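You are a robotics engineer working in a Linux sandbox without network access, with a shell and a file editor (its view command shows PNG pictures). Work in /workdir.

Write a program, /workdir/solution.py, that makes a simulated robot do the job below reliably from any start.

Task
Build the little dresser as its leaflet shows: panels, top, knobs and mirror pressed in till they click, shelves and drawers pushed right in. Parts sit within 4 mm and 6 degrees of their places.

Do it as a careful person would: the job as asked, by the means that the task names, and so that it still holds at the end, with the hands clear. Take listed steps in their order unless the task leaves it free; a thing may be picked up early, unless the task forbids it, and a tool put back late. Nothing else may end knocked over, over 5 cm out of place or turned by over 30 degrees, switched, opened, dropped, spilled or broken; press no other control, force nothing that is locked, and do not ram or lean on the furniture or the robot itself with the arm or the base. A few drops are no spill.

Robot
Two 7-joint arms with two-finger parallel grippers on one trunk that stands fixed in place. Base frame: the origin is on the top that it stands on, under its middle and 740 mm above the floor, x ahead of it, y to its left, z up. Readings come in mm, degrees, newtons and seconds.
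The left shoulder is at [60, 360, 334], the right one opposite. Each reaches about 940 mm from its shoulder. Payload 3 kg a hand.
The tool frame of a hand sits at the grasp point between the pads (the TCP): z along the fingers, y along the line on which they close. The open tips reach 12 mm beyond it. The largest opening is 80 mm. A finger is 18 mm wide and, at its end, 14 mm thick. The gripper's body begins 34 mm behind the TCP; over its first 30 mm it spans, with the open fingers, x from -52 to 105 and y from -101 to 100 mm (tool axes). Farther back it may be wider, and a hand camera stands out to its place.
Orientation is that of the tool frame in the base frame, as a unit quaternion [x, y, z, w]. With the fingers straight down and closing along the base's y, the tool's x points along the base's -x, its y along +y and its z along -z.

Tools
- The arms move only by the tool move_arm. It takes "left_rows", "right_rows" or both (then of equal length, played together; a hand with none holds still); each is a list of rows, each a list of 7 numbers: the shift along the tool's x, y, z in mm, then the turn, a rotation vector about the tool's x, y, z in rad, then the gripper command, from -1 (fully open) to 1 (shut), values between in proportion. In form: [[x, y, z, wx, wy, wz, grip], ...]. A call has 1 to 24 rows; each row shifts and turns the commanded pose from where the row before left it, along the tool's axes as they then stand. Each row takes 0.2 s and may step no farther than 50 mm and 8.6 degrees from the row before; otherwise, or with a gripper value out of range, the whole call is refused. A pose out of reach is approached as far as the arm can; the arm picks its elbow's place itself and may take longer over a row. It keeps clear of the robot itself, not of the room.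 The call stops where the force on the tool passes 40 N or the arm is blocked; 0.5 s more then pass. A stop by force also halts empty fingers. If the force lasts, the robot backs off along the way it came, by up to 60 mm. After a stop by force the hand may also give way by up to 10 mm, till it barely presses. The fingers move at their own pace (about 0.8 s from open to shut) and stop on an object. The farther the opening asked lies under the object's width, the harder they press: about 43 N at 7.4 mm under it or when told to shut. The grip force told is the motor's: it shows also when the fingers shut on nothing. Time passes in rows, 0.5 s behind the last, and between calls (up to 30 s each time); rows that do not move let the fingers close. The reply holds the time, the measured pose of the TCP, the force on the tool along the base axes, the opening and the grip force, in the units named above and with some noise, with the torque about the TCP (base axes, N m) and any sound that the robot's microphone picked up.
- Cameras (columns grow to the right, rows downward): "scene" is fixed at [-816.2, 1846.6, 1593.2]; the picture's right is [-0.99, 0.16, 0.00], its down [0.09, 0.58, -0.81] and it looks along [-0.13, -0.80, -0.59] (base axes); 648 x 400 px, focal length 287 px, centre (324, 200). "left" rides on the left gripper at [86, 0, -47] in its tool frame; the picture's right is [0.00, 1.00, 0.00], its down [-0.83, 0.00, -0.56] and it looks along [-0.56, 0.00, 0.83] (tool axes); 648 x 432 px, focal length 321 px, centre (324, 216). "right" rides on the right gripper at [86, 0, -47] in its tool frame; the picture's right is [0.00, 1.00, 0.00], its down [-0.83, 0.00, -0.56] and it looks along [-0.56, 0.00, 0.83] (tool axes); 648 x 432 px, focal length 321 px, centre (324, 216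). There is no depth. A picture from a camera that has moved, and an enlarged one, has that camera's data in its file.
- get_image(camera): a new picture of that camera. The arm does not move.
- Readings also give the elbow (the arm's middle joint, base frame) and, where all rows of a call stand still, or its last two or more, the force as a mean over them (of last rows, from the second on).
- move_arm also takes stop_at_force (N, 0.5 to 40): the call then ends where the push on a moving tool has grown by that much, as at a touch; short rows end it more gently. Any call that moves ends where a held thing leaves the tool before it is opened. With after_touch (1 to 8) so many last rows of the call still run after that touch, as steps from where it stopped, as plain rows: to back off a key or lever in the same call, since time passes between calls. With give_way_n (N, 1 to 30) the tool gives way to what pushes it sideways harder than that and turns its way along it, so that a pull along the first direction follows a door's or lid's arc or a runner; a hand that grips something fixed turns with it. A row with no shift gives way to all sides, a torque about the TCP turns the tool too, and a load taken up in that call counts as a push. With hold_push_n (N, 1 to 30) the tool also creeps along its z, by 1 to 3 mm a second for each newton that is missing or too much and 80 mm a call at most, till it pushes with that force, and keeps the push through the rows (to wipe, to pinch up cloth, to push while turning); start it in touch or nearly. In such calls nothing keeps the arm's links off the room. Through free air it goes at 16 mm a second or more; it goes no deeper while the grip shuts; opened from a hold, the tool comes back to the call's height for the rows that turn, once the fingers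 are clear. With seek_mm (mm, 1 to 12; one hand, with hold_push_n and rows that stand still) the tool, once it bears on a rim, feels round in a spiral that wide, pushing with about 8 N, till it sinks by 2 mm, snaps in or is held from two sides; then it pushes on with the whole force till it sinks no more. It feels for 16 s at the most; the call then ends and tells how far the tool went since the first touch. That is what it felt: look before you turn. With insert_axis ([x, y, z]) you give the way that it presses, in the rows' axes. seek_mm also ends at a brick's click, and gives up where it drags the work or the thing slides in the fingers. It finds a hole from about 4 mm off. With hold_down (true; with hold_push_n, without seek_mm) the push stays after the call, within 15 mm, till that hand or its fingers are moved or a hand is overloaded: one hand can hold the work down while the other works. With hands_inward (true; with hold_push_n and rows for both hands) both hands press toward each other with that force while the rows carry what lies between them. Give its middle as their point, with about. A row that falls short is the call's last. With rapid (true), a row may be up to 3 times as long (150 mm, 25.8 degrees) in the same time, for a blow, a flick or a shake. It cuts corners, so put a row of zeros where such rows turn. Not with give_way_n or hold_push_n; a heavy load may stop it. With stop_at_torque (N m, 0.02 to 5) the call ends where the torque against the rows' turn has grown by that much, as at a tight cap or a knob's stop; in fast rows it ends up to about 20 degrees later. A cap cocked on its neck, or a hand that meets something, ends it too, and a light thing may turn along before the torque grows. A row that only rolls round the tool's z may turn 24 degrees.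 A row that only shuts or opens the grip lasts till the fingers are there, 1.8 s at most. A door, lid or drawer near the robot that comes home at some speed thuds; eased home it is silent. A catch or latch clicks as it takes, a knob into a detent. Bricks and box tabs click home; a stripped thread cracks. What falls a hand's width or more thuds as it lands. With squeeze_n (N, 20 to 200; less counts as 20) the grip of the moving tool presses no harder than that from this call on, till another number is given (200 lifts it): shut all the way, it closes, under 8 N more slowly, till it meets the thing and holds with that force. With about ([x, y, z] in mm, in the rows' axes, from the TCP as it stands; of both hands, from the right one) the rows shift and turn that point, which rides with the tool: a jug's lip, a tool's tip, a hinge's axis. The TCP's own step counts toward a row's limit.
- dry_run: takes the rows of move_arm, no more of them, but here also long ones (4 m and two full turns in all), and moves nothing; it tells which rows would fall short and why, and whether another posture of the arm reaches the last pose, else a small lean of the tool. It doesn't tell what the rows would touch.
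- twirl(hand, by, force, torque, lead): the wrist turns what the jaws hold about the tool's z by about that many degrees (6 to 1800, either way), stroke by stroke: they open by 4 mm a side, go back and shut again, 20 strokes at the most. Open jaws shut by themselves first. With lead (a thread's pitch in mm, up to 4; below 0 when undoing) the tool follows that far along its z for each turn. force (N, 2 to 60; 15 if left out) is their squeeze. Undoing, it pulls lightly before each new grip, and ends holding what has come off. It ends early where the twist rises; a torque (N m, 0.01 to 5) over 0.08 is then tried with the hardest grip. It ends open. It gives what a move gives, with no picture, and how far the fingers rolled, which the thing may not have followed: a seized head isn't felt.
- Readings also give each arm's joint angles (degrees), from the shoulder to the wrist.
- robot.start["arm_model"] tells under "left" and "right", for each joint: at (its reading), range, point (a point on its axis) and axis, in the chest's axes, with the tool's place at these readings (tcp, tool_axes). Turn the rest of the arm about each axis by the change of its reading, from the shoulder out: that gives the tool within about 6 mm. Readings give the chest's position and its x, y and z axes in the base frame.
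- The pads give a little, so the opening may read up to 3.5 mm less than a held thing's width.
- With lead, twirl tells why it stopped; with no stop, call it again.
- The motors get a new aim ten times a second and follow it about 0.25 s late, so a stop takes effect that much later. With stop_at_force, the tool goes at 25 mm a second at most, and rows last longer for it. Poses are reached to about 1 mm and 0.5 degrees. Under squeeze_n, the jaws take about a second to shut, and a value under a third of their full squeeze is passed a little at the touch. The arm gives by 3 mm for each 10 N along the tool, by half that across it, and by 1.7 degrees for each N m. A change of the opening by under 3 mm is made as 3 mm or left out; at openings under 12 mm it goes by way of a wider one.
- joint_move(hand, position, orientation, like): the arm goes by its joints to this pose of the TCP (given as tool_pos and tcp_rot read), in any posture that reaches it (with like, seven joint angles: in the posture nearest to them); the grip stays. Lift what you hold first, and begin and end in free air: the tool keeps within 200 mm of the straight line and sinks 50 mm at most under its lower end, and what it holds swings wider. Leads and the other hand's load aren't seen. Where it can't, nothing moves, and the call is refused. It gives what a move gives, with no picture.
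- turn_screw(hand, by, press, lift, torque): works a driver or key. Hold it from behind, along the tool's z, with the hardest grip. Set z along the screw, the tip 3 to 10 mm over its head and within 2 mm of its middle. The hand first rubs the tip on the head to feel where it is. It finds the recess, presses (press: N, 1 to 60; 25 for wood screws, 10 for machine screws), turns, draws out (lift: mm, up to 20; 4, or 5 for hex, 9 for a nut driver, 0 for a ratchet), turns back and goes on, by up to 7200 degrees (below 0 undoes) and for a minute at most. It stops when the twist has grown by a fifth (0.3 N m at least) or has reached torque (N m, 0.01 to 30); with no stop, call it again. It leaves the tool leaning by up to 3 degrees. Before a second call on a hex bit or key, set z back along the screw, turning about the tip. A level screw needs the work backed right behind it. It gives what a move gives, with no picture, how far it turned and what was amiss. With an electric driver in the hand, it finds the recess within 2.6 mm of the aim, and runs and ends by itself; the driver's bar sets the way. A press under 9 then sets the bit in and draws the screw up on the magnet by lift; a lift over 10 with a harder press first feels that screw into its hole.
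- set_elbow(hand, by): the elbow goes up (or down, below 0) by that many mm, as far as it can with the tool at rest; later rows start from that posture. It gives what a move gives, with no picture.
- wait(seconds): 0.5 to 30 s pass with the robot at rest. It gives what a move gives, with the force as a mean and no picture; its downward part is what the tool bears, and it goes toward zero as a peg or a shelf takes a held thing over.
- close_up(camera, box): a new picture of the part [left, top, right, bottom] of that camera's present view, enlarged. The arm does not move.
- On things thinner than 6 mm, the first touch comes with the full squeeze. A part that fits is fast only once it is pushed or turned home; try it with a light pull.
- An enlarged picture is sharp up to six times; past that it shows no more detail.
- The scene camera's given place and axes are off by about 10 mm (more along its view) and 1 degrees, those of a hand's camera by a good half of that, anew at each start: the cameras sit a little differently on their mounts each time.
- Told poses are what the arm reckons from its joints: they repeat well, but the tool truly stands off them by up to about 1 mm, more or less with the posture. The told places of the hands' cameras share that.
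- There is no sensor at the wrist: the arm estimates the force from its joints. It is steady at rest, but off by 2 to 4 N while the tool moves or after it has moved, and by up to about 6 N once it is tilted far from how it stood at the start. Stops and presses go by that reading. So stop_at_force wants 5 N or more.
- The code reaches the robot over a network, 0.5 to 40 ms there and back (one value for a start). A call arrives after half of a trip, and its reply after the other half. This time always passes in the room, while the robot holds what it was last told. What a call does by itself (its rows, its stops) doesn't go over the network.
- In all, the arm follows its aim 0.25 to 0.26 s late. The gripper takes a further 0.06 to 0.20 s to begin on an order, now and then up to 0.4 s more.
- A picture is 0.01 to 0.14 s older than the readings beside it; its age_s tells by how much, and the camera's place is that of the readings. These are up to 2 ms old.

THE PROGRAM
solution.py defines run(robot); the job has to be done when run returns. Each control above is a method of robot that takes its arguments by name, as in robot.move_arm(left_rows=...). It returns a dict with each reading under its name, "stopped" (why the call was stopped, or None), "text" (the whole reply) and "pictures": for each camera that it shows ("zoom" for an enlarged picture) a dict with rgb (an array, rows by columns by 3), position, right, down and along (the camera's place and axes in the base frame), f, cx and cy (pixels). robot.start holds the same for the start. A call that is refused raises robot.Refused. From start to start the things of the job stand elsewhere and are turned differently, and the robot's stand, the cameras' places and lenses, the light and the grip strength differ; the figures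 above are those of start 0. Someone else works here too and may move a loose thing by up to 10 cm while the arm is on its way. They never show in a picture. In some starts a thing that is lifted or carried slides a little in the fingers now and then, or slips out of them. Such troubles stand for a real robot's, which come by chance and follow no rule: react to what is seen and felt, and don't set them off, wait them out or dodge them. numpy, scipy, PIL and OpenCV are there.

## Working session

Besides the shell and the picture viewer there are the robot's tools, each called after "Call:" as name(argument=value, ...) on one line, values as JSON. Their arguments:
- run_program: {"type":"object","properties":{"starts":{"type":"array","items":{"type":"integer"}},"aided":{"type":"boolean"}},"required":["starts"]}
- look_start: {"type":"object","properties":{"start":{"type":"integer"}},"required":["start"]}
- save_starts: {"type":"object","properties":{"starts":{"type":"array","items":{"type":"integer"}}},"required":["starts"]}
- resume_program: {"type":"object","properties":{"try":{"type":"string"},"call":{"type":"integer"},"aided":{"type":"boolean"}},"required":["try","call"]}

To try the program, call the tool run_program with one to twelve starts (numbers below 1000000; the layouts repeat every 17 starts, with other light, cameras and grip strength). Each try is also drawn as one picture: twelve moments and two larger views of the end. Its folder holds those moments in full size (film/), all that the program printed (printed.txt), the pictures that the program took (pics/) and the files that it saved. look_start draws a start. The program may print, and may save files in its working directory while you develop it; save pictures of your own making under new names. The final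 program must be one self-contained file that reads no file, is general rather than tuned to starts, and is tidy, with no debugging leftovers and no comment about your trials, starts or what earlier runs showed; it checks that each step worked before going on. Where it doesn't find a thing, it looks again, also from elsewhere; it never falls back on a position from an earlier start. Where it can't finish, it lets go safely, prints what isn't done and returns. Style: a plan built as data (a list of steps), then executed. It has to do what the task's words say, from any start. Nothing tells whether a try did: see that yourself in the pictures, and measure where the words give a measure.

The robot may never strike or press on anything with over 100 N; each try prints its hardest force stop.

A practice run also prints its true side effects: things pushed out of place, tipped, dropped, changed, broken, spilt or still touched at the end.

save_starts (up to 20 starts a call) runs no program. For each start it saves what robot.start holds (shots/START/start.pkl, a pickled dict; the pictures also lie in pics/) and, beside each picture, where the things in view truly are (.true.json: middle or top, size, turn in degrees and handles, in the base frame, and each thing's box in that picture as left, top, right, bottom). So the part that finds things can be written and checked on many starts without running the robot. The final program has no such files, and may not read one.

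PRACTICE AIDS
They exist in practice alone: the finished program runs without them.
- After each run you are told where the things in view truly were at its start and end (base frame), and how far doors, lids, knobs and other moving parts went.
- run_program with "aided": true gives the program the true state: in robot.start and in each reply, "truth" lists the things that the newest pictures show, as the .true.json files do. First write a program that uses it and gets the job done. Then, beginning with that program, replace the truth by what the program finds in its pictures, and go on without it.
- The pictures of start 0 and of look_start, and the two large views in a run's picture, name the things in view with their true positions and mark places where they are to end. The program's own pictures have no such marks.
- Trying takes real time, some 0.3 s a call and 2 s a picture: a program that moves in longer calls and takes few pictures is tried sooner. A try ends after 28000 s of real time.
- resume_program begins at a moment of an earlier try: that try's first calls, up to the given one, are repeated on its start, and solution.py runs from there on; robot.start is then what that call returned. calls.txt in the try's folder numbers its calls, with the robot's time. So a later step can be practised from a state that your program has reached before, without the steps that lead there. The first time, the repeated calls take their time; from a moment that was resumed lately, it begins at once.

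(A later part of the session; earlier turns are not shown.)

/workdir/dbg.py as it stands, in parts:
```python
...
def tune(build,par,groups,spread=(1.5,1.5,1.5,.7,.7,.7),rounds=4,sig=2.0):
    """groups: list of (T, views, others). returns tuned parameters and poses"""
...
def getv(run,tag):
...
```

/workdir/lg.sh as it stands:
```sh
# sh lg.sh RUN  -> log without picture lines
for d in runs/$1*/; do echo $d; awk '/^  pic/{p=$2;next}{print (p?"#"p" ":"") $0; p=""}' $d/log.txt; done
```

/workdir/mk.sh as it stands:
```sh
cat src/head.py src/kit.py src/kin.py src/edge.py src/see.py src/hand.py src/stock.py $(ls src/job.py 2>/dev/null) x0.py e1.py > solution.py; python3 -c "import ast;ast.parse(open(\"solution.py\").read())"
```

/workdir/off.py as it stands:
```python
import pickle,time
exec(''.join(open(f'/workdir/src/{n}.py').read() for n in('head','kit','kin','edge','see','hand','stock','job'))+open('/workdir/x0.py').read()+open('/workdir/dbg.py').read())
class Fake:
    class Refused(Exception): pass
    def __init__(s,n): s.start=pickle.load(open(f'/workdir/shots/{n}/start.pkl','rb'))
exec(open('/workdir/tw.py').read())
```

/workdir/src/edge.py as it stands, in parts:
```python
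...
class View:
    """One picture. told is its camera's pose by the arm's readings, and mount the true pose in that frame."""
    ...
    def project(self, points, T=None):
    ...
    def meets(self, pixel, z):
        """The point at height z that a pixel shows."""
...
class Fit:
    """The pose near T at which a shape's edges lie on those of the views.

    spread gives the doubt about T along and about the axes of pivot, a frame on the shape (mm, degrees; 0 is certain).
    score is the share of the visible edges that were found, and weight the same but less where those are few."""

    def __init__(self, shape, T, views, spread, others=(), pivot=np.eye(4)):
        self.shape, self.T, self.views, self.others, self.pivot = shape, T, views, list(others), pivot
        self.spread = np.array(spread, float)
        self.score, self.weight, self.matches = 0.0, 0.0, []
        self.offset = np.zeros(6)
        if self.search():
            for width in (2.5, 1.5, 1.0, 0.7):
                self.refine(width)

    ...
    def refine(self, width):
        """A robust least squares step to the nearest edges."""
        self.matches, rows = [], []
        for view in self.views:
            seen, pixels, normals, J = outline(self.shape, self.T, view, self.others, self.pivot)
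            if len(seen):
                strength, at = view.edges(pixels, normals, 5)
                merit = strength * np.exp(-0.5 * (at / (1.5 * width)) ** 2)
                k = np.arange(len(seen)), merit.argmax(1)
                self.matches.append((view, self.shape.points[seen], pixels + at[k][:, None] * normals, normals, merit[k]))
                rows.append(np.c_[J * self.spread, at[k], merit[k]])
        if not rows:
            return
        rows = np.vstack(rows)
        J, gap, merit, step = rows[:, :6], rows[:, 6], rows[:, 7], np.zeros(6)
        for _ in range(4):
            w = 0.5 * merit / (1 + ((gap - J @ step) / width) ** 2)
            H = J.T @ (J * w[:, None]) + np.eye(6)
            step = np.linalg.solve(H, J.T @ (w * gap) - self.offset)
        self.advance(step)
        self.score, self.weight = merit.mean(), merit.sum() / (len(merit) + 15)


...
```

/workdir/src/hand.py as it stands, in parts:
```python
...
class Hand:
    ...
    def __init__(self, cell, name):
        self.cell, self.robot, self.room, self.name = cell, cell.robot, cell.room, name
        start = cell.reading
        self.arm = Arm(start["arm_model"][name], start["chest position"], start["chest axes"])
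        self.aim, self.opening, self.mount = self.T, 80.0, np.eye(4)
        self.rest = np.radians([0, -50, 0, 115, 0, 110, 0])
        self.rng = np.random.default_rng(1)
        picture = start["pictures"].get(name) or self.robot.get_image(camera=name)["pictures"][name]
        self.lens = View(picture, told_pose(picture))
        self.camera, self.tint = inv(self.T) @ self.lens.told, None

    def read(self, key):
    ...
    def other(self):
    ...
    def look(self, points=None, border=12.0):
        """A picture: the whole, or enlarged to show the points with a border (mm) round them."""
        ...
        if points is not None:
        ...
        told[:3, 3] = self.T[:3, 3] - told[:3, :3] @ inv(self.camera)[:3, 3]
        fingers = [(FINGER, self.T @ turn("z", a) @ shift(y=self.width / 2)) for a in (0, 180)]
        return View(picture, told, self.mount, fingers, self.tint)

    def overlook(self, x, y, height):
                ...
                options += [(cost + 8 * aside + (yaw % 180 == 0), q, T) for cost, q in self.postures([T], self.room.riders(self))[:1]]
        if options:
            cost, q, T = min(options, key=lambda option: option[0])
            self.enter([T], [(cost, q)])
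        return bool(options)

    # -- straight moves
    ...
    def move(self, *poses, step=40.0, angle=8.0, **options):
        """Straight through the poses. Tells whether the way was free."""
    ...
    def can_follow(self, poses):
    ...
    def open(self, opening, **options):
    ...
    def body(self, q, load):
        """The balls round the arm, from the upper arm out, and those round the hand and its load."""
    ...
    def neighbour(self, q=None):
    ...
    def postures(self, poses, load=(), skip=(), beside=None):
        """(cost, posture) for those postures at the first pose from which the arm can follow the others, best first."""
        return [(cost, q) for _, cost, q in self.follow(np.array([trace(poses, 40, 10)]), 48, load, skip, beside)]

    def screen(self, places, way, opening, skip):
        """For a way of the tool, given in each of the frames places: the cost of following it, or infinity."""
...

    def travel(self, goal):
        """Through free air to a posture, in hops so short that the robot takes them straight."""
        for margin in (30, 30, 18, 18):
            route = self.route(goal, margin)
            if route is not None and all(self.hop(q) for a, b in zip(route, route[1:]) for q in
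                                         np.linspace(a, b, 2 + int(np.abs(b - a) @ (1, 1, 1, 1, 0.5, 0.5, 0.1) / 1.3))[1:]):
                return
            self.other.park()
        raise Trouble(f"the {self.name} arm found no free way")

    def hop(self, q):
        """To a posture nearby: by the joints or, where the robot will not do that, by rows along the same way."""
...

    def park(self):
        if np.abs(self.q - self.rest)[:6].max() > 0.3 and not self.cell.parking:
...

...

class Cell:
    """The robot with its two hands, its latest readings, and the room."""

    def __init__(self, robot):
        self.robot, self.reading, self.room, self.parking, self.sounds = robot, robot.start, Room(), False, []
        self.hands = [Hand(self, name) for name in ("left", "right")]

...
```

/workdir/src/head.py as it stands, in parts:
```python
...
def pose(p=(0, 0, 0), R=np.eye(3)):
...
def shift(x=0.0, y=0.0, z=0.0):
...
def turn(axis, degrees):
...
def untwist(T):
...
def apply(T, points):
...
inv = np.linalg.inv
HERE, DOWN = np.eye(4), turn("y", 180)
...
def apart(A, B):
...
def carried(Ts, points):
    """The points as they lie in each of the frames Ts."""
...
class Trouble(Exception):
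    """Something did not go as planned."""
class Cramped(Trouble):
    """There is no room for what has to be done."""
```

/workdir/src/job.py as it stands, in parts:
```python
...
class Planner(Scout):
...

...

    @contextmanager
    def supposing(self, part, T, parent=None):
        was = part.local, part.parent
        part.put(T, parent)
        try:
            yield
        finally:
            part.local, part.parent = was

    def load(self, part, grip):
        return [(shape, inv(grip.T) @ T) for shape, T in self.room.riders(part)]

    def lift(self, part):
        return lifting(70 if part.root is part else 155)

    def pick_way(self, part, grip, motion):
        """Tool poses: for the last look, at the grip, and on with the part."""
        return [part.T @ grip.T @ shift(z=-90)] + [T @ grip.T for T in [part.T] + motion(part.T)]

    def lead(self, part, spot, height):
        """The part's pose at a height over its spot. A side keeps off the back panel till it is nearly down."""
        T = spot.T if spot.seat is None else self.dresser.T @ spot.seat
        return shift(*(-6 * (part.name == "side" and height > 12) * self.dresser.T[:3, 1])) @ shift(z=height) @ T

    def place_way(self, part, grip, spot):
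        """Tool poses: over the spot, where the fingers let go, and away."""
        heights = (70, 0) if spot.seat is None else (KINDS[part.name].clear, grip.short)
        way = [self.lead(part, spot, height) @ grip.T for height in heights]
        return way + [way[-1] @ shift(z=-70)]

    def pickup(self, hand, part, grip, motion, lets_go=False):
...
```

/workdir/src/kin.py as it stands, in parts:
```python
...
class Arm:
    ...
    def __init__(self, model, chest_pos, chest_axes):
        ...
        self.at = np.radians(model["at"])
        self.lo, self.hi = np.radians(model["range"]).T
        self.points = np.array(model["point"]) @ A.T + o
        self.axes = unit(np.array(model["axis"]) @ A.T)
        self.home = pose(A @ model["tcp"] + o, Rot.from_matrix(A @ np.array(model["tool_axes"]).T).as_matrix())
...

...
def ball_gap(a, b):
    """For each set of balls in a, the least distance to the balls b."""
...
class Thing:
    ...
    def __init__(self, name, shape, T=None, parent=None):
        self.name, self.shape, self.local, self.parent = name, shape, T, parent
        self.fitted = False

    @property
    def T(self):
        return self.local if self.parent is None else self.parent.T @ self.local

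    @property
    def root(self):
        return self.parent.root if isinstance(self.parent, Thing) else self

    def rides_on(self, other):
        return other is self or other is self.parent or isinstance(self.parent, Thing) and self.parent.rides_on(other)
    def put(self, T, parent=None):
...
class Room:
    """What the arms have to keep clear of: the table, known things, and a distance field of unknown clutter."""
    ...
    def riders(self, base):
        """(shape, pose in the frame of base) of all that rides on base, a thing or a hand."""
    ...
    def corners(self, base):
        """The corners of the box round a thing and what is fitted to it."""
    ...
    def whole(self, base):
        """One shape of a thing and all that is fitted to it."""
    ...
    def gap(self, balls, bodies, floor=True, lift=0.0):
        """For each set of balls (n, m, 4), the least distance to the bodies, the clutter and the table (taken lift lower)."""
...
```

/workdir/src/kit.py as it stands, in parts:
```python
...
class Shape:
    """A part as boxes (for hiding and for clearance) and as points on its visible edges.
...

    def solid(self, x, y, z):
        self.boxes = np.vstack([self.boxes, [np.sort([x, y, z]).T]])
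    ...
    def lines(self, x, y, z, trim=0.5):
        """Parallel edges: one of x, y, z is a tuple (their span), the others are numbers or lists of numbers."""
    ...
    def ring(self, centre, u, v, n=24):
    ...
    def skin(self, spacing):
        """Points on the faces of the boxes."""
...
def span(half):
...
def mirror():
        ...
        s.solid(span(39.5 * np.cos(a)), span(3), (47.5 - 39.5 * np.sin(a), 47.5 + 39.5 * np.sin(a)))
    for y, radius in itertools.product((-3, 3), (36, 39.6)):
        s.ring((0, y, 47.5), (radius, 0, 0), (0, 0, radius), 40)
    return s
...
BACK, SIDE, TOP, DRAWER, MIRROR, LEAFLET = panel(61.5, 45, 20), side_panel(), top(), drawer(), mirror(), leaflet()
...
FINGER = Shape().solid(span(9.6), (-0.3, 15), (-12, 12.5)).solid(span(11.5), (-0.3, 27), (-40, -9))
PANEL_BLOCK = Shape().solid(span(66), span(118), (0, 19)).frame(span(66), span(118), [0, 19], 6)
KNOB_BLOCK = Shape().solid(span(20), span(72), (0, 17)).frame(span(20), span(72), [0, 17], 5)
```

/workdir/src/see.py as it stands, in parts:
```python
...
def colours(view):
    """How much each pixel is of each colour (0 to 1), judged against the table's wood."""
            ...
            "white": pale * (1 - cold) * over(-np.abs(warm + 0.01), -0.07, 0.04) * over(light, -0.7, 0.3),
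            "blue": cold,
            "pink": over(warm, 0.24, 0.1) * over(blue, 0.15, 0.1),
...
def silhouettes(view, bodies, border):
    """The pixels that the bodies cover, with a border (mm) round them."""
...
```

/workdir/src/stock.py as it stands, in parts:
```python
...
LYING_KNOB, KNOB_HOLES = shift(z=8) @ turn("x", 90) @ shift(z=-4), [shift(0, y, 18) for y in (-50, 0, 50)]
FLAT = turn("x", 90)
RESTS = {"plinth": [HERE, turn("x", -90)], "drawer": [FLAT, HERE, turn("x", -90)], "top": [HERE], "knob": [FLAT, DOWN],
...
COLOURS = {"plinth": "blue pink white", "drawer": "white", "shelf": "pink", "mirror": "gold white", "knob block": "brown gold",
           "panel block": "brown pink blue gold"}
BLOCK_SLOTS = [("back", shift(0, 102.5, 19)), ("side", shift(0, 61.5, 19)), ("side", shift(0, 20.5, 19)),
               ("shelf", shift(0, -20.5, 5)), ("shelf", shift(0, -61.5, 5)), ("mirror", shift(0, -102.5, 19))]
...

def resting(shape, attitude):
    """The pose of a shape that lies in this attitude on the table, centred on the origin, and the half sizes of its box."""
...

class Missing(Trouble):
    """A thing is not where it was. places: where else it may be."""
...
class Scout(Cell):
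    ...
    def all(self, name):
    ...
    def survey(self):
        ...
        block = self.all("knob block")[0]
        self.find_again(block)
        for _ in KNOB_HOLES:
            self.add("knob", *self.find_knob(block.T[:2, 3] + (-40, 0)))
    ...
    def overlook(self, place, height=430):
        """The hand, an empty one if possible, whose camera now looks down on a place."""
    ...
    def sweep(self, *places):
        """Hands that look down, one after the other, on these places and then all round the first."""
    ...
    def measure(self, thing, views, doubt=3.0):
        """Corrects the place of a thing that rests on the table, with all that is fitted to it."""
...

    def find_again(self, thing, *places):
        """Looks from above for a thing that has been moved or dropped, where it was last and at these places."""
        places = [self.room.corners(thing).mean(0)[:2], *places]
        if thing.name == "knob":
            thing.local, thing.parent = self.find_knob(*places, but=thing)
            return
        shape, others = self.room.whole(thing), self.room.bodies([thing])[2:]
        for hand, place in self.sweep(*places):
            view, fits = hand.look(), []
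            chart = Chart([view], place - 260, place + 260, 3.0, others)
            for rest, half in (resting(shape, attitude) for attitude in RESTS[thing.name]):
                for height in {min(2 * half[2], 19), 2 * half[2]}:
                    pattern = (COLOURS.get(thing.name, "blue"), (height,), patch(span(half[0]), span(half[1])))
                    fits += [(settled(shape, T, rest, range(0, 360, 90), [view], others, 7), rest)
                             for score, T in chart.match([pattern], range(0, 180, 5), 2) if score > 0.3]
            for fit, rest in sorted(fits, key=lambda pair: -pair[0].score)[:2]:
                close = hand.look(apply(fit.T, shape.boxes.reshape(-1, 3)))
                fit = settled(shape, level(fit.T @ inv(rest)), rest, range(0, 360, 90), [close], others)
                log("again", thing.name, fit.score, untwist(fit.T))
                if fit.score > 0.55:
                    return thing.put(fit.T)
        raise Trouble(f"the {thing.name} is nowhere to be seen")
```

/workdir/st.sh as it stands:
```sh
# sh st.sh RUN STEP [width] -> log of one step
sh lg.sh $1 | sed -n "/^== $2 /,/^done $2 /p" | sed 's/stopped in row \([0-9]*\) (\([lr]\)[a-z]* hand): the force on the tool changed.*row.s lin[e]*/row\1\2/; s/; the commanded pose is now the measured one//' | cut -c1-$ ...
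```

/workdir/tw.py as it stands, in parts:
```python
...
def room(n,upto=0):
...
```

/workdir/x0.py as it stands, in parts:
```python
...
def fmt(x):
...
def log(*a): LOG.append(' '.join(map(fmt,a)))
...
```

```bash
cd /workdir && for k in 12 13 14; do sh st.sh 038_start29 $k 130 | grep -v "^  press" ; done | head -70
```

```text
== 12 press knob 1 in
carry knob right 9.00 [0.0 9.0 4.0 83.7 83.7 -58.6] [462.0 -56.5 8.0 87.8 -23.5 -23.5]
#86 measure knob 0.76 [-0.1 -0.1 -0.1 0.0 -0.0 -0.3]
grip knob right 0.00 [0.1 0.1 0.6 0.3 -0.2 0.2]
TROUBLE the knob is not between the fingers
carry knob right 9.76 [-0.0 9.0 9.0 83.7 83.7 -58.6] [462.0 -56.5 8.0 87.8 -23.5 -23.5]
#87 measure knob 0.04 [-0.1 -0.7 -0.0 -0.0 0.0 1.2]
measure knob 0.07 [3.8 7.1 0.0 -0.0 0.0 17.9]
TROUBLE the knob is not where it was
#89 knob? [325.8 -274.4 8.0] 0 0.74 [0.0 1.0 0.0]
carry knob left 9.26 [0.0 6.5 4.0 90.0 0.0 0.0] [362.8 -77.2 8.0 84.9 -35.2 -35.2]
#90 measure knob 0.69 [0.3 -0.1 -0.1 -0.0 0.0 0.0]
grip knob left 21.60 [-0.1 -0.1 0.2 -0.1 -0.2 0.1]
#91 in hand knob 0.59 [-5.7 0.7 2.8 -0.1 -0.2 0.1]
set down [-0.1 0.0 0.4 -0.4 0.2 -0.2]
#92 knob now 0.35 [1.3 -0.0 4.5 -0.0 175.1 0.0]
measure knob 0.73 [6.1 -5.1 0.1 0.0 -0.0 -2.1]
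carry knob left 7.04 [0.0 8.2 14.0 96.2 96.2 -46.9] False
#93 measure knob 0.73 [0.2 -0.2 -0.1 0.0 -0.0 -0.8]
grip knob left 14.60 [0.6 -0.4 0.5 0.5 0.1 -0.0]
#94 measure plinth 0.76 [-0.1 0.2 0.2 0.0 0.1 -0.4]
#95 in hand knob 0.79 [-0.0 0.1 -0.0 -0.1 -0.1 0.0]
#96 in hand knob 0.79 [-0.0 -0.1 -0.0 0.0 0.5 -0.0]
measure plinth 0.74 [-0.1 0.1 0.0 0.0 0.1 -0.0]
entered True 2.81 [-2.5 0.6 7.7]
in 2.71 []
#97 measure plinth 0.69 [-0.2 -0.2 -0.2 -0.0 0.0 0.6]
adjust knob 0.75 [0.7 -0.4 -0.8 -0.1 0.1 0.0]
pushed 1.37 ['heard: snap']
#98 adjust knob 0.64 [-0.5 0.0 0.0 -0.0 -0.1 -0.0]
done 12 True clock 840.70 cpu 19.60
== 13 press knob 2 in
carry knob left 11.31 [4.3 6.5 6.5 87.8 -23.5 23.5] [461.0 -56.1 8.0 89.4 -11.8 -11.8]
#99 measure knob 0.65 [0.0 0.3 0.1 -0.0 0.0 0.2]
grip knob left 17.70 [0.1 0.0 0.5 0.2 0.3 0.3]
#101 in hand knob 0.58 [-12.3 -0.2 4.7 0.1 6.4 -0.0]
TROUBLE the knob has slid in the fingers
#103 in hand knob 0.63 [1.3 -0.2 3.2 0.1 -9.6 0.1]
carry knob left 3.11 [13.9 12.5 12.5 86.7 -20.8 26.0] [362.8 -77.2 8.0 84.9 -35.2 -35.2]
#105 in hand knob 0.57 [-1.1 -0.2 2.8 0.1 -11.7 0.1]
TROUBLE the knob has slid in the fingers
#107 in hand knob 0.54 [14.8 0.0 -1.6 0.0 -11.1 0.0]
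carry knob right 12.22 [0.0 9.0 4.0 62.4 113.4 -98.0] [483.9 -121.0 8.0 61.5 -80.2 -80.2]
#108 measure knob 0.81 [-0.0 -0.2 -0.1 0.0 0.0 -0.4]
grip knob right 14.60 [0.3 -0.1 -0.3 0.3 0.4 0.3]
#110 in hand knob 0.58 [-17.3 -0.0 8.4 -0.0 41.1 -0.0]
TROUBLE the knob has slid in the fingers
#112 in hand knob 0.60 [-1.6 0.3 6.2 -0.0 -30.3 -0.1]
#114 in hand knob 0.59 [-1.3 -0.1 0.9 0.0 -0.4 0.0]
carry knob right 3.97 [-14.7 11.5 -10.9 22.0 87.0 -101.0] [416.5 -98.0 8.0 80.9 46.7 46.7]
#116 in hand knob 0.63 [2.5 0.1 -4.3 -0.1 6.1 0.0]
TROUBLE the knob has slid in the fingers
#118 in hand knob 0.56 [2.5 -0.3 -0.9 0.2 -2.5 0.1]
#120 in hand knob 0.58 [0.1 0.0 -0.3 -0.0 0.7 0.0]
carry knob right 4.17 [-11.7 8.6 -7.7 15.7 82.1 -100.6] [363.9 -121.0 8.0 61.5 -80.2 -80.2]
#122 in hand knob 0.56 [-4.4 -0.1 -1.6 -0.0 13.0 0.0]
TROUBLE the knob has slid in the fingers
#123 in hand knob 0.61 [-0.0 0.0 -0.0 0.1 -0.1 -0.0]
#125 in hand knob 0.60 [-19.7 -0.1 9.8 0.0 1.2 0.0]
TROUBLE no grip gets the knob to its place
#127 in hand knob 0.65 [-0.6 -0.1 3.8 0.0 -18.8 0.0]
#129 in hand knob 0.60 [0.8 -0.1 4.0 0.0 -5.5 0.1]
TROUBLE no grip gets the knob to its place
done 13 False clock 947.40 cpu 25.18
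```

```bash
cd /workdir && cat > t1.py <<'E'
exec(open('off.py').read())
import glob,re
def mir(r1=39.6,y1=2.1,r2=38.7,y2=3.0,r3=36.0):
    s = Shape().solid(span(15), span(2.5), (-12, 0)).solid(span(20), span(3), (0, 10)).lines(span(20), [-3, 3], 0).lines([-20, 20], span(3), 0)
    for a in np.radians([12, 28, 45, 62, 78]):
        s.solid(span(38.6 * np.cos(a)), span(3), (47.5 - 38.6 * np.sin(a), 47.5 + 38.6 * np.sin(a)))
    for sign, (radius, y) in itertools.product((-1, 1), ((r1, y1), (r2, y2), (r3, 3))):
        s.ring((0, sign*y, 47.5), (radius, 0, 0), (0, 0, radius), 60)
    return s
G=[]
for run in ('037_start0','038_start19','038_start20','038_start26','038_start30'):
    L=open(f'runs/{run}/log.txt').read().split('== 17')[1].split('\n'); n=[int(L[i-1].split()[1]) for i,l in enumerate(L) if l.startswith('in hand')][0]
    v=getv(run,f'v{n:03d}'); T=[T for m,T in v.model if m=='mirror'][0]; G.append((T,[v],[]))
S,Ts=tune(mir,dict(r1=39.6,y1=2.1,r2=38.7,y2=3.0),G,spread=(.4,.4,.4,.3,.3,.3),sig=0.5)
for shape in (MIRROR,mir(),S):
  print()
  for T,(v,),_ in G:
    tool=v.blinds[0][1]; before=inv(tool)@T; out=[]
    for d,sp in ((0,(1.5,1.5)),(0,(6,4)),(8,(1.5,1.5)),(8,(6,4))):
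        f=Fit(shape,T@shift(z=d),[v],(sp[0],.3,sp[0],.4,sp[1],.4),[],inv(before)@turn('y',-61)); out.append(f'{f.score:.2f}{fmt(untwist(inv(T)@f.T)[[0,2,4]])}')
    print(*out)
E
python3 t1.py
```

```text
r1=39.52±0.32 y1=2.01±0.02 r2=37.11±0.32 y2=3.06±0.02 score 0.82

0.91[-0.8 0.1 0.2] 0.90[-3.8 -6.4 0.6] 0.87[-2.1 7.8 0.9] 0.90[0.6 3.0 -1.3]
0.60[-3.2 1.0 1.7] 0.61[0.4 0.3 -1.5] 0.54[0.8 7.5 -0.4] 0.57[1.7 2.3 -2.4]
0.81[0.4 0.1 -0.1] 0.82[0.8 2.3 -0.1] 0.77[0.8 7.6 -0.2] 0.83[1.2 5.3 -0.1]
0.89[1.0 0.6 -0.4] 0.86[0.4 1.5 0.1] 0.81[-0.5 7.5 0.3] 0.85[0.9 5.2 -0.0]
0.87[-0.1 0.2 0.0] 0.87[-1.1 0.6 0.1] 0.75[-1.1 7.2 0.2] 0.81[-2.2 5.0 0.2]

0.82[0.9 -0.6 -0.5] 0.82[0.9 -0.8 -0.7] 0.79[-2.1 7.6 0.9] 0.82[-0.6 1.2 0.4]
0.60[-0.0 -0.1 -0.2] 0.61[0.3 0.2 -0.9] 0.75[-1.8 7.7 0.5] 0.57[-0.9 1.2 0.5]
0.75[0.1 0.4 -0.0] 0.77[0.6 1.0 -0.0] 0.73[0.9 7.1 -0.2] 0.76[0.7 1.9 -0.1]
0.78[0.8 1.0 -0.6] 0.78[0.5 1.7 -0.6] 0.76[0.0 6.7 0.2] 0.79[-0.6 3.1 0.8]
0.80[-0.3 0.3 0.1] 0.79[-0.7 0.9 0.1] 0.77[-2.1 6.3 0.4] 0.79[-1.2 2.5 0.1]

0.85[1.3 0.2 -0.5] 0.86[1.3 0.3 -0.1] 0.83[-2.0 7.8 0.9] 0.85[-0.0 2.4 0.5]
0.63[0.2 0.3 0.2] 0.63[0.3 0.7 0.6] 0.59[0.4 6.8 -0.2] 0.59[1.8 3.0 -0.3]
0.79[-0.5 0.8 0.1] 0.80[-0.2 2.3 0.0] 0.77[0.8 7.0 -0.2] 0.81[0.1 4.1 -0.0]
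0.80[-1.0 0.9 0.1] 0.78[0.1 2.5 -1.1] 0.78[-0.1 6.8 0.2] 0.81[-0.8 3.6 0.3]
0.83[0.3 0.8 -0.1] 0.82[-0.1 1.8 0.0] 0.83[-1.6 6.1 0.3] 0.84[-0.7 3.6 0.1]
```

```bash
cd /workdir && cp -r src src_038 && cat > p.py <<'E'
import sys
def sub(f,*pairs):
    s=open(f).read()
    for a,b in zip(pairs[::2],pairs[1::2]):
        assert s.count(a)==1,(f,s.count(a),a[:70]); s=s.replace(a,b)
    open(f,'w').write(s)
def cut(f,a,b,new):
    s=open(f).read(); assert s.count(a)==1,(f,s.count(a),a[:70]); i=s.index(a); j=s.index(b,i) if b else len(s); open(f,'w').write(s[:i]+new+s[j:])
E
cat > t1.py <<'E'
from p import *
sub('src/head.py','''    """There is no room for what has to be done."""
''','''    """There is no room for what has to be done."""


class Unreachable(Trouble):
    """An arm does not get to a pose."""
''')
sub('src/kin.py','''        self.lo, self.hi = np.radians(model["range"]).T
''','''        self.lo, self.hi = np.radians(model["range"]).T
        self.hi[3] = np.radians(164)
''','''        self.fitted = False
''','''        self.fitted = self.astray = False
''')
sub('src/hand.py','''np.radians([0, -50, 0, 115, 0, 110, 0])
        self.rng = np.random.default_rng(1)''','''np.radians([0, -50, 0, 92, 0, 110, 0])
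        self.rng, self.barred = np.random.default_rng(1), []''',
'''        fingers = [(FINGER, self.T @ turn("z", a) @ shift(y=self.width / 2)) for a in (0, 180)]
        return View(picture, told, self.mount, fingers, self.tint)
''','''        blinds = [(FINGER, hand.T @ turn("z", a) @ shift(y=hand.width / 2)) for a in (0, 180) for hand in (self, self.other)]
        return View(picture, told, self.mount, blinds + [(GRIPPER, self.other.T)], self.tint)
''',
'''        if options:
            cost, q, T = min(options, key=lambda option: option[0])
            self.enter([T], [(cost, q)])
        return bool(options)
''','''        return self.take_up(options)

    def watch(self, target, bearings):
        """Brings the camera to look at what the other hand holds still, from one of these bearings. Tells whether it could."""
        options = []
        for bearing, slope, roll in itertools.product(bearings, (35, 55), (0, 90, 270)):
            T = shift(*target) @ turn("z", bearing + 90) @ turn("x", -90 - slope) @ turn("z", roll) @ shift(z=-340) @ inv(self.camera)
            if len(options) < 3 and self.fits([T, T], self.opening, margin=25) > 0:
                options += [(cost + len(options), q, T) for cost, q in self.postures([T], beside=self.other.q)[:1]]
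        with self.other.keeping_still():
            return self.take_up(options)

    def take_up(self, options):
        """Goes to the cheapest of the options (cost, posture, pose) that it can. Tells whether there was one."""
        for cost, q, T in sorted(options, key=lambda option: option[0]):
            with suppress(Unreachable):
                self.enter([T], [(cost, q)])
                return True
        return False
''',
'''best first."""
        return [(cost, q)''','''best first."""
        if any(apart(T, poses[0]) < 50 and np.linalg.norm(untwist(inv(T) @ poses[0])[3:]) < 25 for T in self.barred):
            return []
        return [(cost, q)''')
cut('src/hand.py','    def travel(self, goal):','    def hop(','''    def travel(self, goal):
        """Through free air to a posture, in hops so short that the robot takes them straight. Tells whether it got there."""
        for margin in (30, 30, 18, 10):
            route = self.route(goal, margin)
            if route is not None and all(self.hop(q) for a, b in zip(route, route[1:]) for q in
                                         np.linspace(a, b, 2 + int(np.abs(b - a) @ (1, 1, 1, 1, 0.5, 0.5, 0.1) / 1.3))[1:]):
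                return True
            self.other.park()
        return False

''')
cut('src/hand.py','    def park(self):','class Cell','''    @contextmanager
    def keeping_still(self):
        """Meanwhile this arm does not make way for the other."""
        was, self.busy = self.busy, True
        try:
            yield
        finally:
            self.busy = was

    def park(self):
        """Raises the arm out of the way. Tells whether it is there."""
        if np.abs(self.q - self.rest)[:6].max() < 0.3:
            return True
        if self.busy:
            return False
        with self.keeping_still():
            return self.travel(np.r_[self.rest[:6], self.q[6]])

    def enter(self, poses, postures=None):
        """Goes to the first of the poses, in a posture from which the robot will follow the others."""
        for _, q in (postures or self.postures(poses, self.room.riders(self)))[:3]:
            if ball_gap(np.concatenate(self.body(q[None], np.empty((0, 4))), 1), self.neighbour())[0] < 150:
                self.other.park()
            if self.travel(q) and self.move(poses[0]) and (len(poses) < 2 or self.can_follow(poses[1:])):
                return
        self.barred.append(poses[0])
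        raise Unreachable(f"the {self.name} arm does not get there")


''')
sub('src/hand.py','self.rng, self.barred = np.random.default_rng(1), []','self.rng, self.barred, self.busy = np.random.default_rng(1), [], False',
'self.robot, self.reading, self.room, self.parking, self.sounds = robot, robot.start, Room(), False, []','self.robot, self.reading, self.room, self.sounds = robot, robot.start, Room(), []')
sub('src/kit.py','''PANEL_BLOCK =''','''GRIPPER = Shape().solid((-53, 30), span(101), (-100, -34)).solid((30, 110), span(15), (-80, -42)).solid(span(50), span(50), (-300, -100))
PANEL_BLOCK =''',
'''    for y, radius in itertools.product((-3, 3), (36, 39.6)):
        s.ring((0, y, 47.5), (radius, 0, 0), (0, 0, radius), 40)''','''    for sign, (y, radius) in itertools.product((-1, 1), ((3, 36), (2, 39.6))):
        s.ring((0, sign * y, 47.5), (radius, 0, 0), (0, 0, radius), 40)''')
sub('src/edge.py','''self.score, self.weight, self.matches = 0.0, 0.0, []''','''self.score, self.weight, self.proof, self.matches = 0.0, 0.0, 0.0, []''',
'''        self.score, self.weight = merit.mean(), merit.sum() / (len(merit) + 15)''','''        self.score, self.weight, self.proof = merit.mean(), merit.sum() / (len(merit) + 15), (merit - 0.45).sum()''',
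'''and weight the same but less where those are few."""''','''weight the same but less where those are few,
    and proof how many were found beyond what chance gives."""''')
sub('src/see.py','''            "blue": cold,''','''            "grey": pale,
            "blue": cold,''')
open('src/see.py','a').write('''

# ---------------------------------------------------------------- finding a part in any attitude

def strays(view, names, alike):
    """How much each pixel is of these colours, and the pixels of them that the bodies alike do not explain."""
    shares = colours(view)
    share = sum(shares[name] for name in names.split()).clip(0, 1)
    stray = (share > 0.5) & ~silhouettes(view, alike + view.blinds, 4)
    return share, cv2.morphologyEx(stray.astype(np.uint8), cv2.MORPH_OPEN, np.ones((3, 3)))


def patches(view, names, alike, least):
    """The middle pixels of stray patches that would cover at least so many mm2 of the table."""
    _, _, sizes, middles = cv2.connectedComponentsWithStats(cv2.morphologyEx(strays(view, names, alike)[1], cv2.MORPH_CLOSE, np.ones((7, 7))))
    return [pixel for size, pixel in zip(sizes[1:, 4], middles[1:]) if size * (view.T[2, 3] / view.f) ** 2 > least]


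def guesses(shape, names, views, alike, others, ends, chains=10):
    """Poses, between two points or so, in which a shape lies on pixels of its colours and covers the stray ones."""
    rng, middle, half = np.random.default_rng(0), shape.middle, shape.half
    points = rng.permutation(shape.skin(half.max() / 4) - middle)[:60]
    clues = []
    for view in views:
        share, stray = strays(view, names, alike)
        share = cv2.GaussianBlur(np.maximum(share, 0.4 * silhouettes(view, others + view.blinds, 0)).astype(np.float32), (0, 0), 2)
        pixels = rng.permutation(np.argwhere(stray)[:, ::-1])[:60]
        clues.append((view, np.pad(share, 1, constant_values=0.3), np.c_[(pixels - view.centre) / view.f, np.ones(len(pixels))] @ view.T[:3, :3].T))

    def merit(Ts):
        world = carried(Ts, points)
        total = np.minimum(world[..., 2].min(1) + 1, 0) / 20
        for view, share, rays in clues:
            u, v = np.moveaxis(np.clip(view.project(world) + 1.5, 0, view.size + 1).astype(int), -1, 0)
            eye, along = (view.T[:3, 3] - Ts[:, :3, 3])[:, None] @ Ts[:, :3, :3], rays @ Ts[:, :3, :3] + 1e-9
            t0, t1 = (-half - 1 - eye) / along, (half + 1 - eye) / along
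            total += (share[v, u].mean(1) + (np.minimum(t0, t1).max(2) < np.maximum(t0, t1).min(2)).sum(1) / max(len(rays), 1)) / len(clues)
        return total

    def scattered(Ts, size):
        steps = size * rng.normal(size=(len(Ts), 6)) * rng.uniform(size=(len(Ts), 6))
        Ts = Ts.copy()
        Ts[:, :3, 3] += steps[:, :3] * (half.max() / 2 + 8)
        Ts[:, :3, :3] = Ts[:, :3, :3] @ Rot.from_rotvec(0.8 * steps[:, 3:]).as_matrix()
        return Ts

    found = []
    for _ in range(chains):
        Ts = np.tile(HERE, (500, 1, 1))
        Ts[:, :3, :3], Ts[:, :3, 3] = Rot.from_quat(rng.normal(size=(500, 4))).as_matrix(), rng.permutation(np.linspace(*ends, 500))
        for size in np.geomspace(1, 0.05, 16):
            best = Ts[np.argsort(-merit(Ts))[:8]]
            Ts = np.vstack([best, scattered(np.repeat(best, 25, 0), size)])
        found.append(best[0])
    kept = []
    for T in np.array(found)[np.argsort(-merit(np.array(found)))]:
        if not any(apart(T, other) < 6 and np.abs(np.diag(inv(other) @ T)).min() > 0.99 for other in kept):
            kept.append(T)
    return [T @ flip @ shift(*-middle) for T in kept[:5] for flip in (HERE, turn("x", 180), DOWN, turn("z", 180))]
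''')
sub('src/kit.py','''    def solid(self, x, y, z):''','''    @property
    def middle(self):
        return (self.boxes[:, 0].min(0) + self.boxes[:, 1].max(0)) / 2

    @property
    def half(self):
        return self.boxes[:, 1].max(0) - self.middle

    def solid(self, x, y, z):''')
cut('src/stock.py','FLAT = turn','BLOCK_SLOTS','''COLOURS = {"plinth": "blue", "back": "blue", "side": "blue", "top": "blue", "shelf": "pink", "drawer": "white", "knob": "gold",
           "mirror": "gold grey", "knob block": "brown", "panel block": "brown", "leaflet": "blue pink white grey gold brown"}
''')
cut('src/stock.py','def resting(','class Missing','''def bedded(shape, T):
    """The pose T, made to rest squarely on the table if it nearly does. A round shape is turned to have its y up."""
    if shape.round:
        T = T @ turn("z", np.degrees(np.arctan2(-T[2, 0], T[2, 1])))
    up = np.rint(T[2, :3])
    lowest = lambda T: apply(T, shape.boxes.reshape(-1, 3))[:, 2].min() - 0.8 * shape.round
    if up @ T[2, :3] < np.cos(np.radians(9 if shape.round else 2)) or up @ up != 1 or lowest(T) > 3:
        return T
    T = T @ shift(*shape.middle) @ pose(R=Rot.from_rotvec(np.cross(up, T[2, :3])).as_matrix()) @ shift(*-shape.middle)
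    return shift(z=-lowest(T)) @ T


''')
cut('src/stock.py','    def find_again(',None,'''    def find_again(self, thing, *places):
        """Looks from above for a thing that has been moved or dropped, where it was last and at these places."""
        places = [self.room.corners(thing).mean(0)[:2], *places]
        shape, tried = self.room.whole(thing), []
        names = {name for part in self.room.things[2:] if part.rides_on(thing) for name in COLOURS[part.name].split()}
        known = [other for other in self.room.things[2:] if not other.rides_on(thing)]
        alike = [(other.shape, other.T) for other in known if names & set(COLOURS[other.name].split())]
        others, names = [(other.shape, other.T) for other in known], " ".join(names)
        for hand, place in self.sweep(*places):
            view = hand.look(np.array([(*place, 0)]), 150 + 2 * shape.half.max())
            lines = [np.array([view.meets(pixel, z) for z in (0, 130)]) for pixel in patches(view, names, alike, 0.3 * shape.half.max() ** 2)]
            lines.sort(key=lambda line: np.linalg.norm(line[0, :2] - place) + 300 * (self.room.gap(np.r_[line[0], 0][None], [], lift=50) < 1))
            for line in [line for line in lines if all(np.linalg.norm(line[0] - point) > 30 for point in tried)][:2]:
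                tried.append(line[0])
                views = self.look_round(line, np.linalg.norm(shape.half) + 15)
                fits = [Fit(shape, T, views, [3] * 6, others, shift(*shape.middle)) for T in guesses(shape, names, views, alike, others, line)]
                fit = max(fits, key=lambda fit: fit.proof)
                log("again", thing.name, len(views), fit.score, fit.proof, untwist(fit.T))
                if fit.score > 0.55 and fit.proof > 4:
                    thing.astray = True
                    return thing.put(bedded(shape, fit.T))
        raise Trouble(f"the {thing.name} is nowhere to be seen")

    def look_round(self, points, border):
        """Enlarged pictures of the points, from three sides if the arms get there."""
        views = []
        for aside in ((-110, 0), (40, 120), (40, -120), (-90, 130), (-90, -130), (-200, 0)):
            if len(views) < 3:
                with suppress(Cramped):
                    views.append(self.overlook(points[0, :2] + aside, 420).look(points, border))
        return views
''')
sub('src/stock.py','''        self.find_again(block)
''','''        self.measure(block, [self.overlook(block.T[:2, 3]).look(self.room.corners(block))])
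''')
E
python3 t1.py && grep -n "RESTS\|FLAT\b\|resting\|parking\|beside" src/*.py | cut -c1-140
```

```text
src/hand.py:85:                options += [(cost + len(options), q, T) for cost, q in self.postures([T], beside=self.other.q)[:1]]
src/hand.py:167:    def follow(self, ways, seeds, load=(), skip=(), beside=None):
src/hand.py:184:        neighbour = self.neighbour(self.other.rest if beside is None else beside)
src/hand.py:191:    def postures(self, poses, load=(), skip=(), beside=None):
src/hand.py:195:        return [(cost, q) for _, cost, q in self.follow(np.array([trace(poses, 40, 10)]), 48, load, skip, beside)]
```

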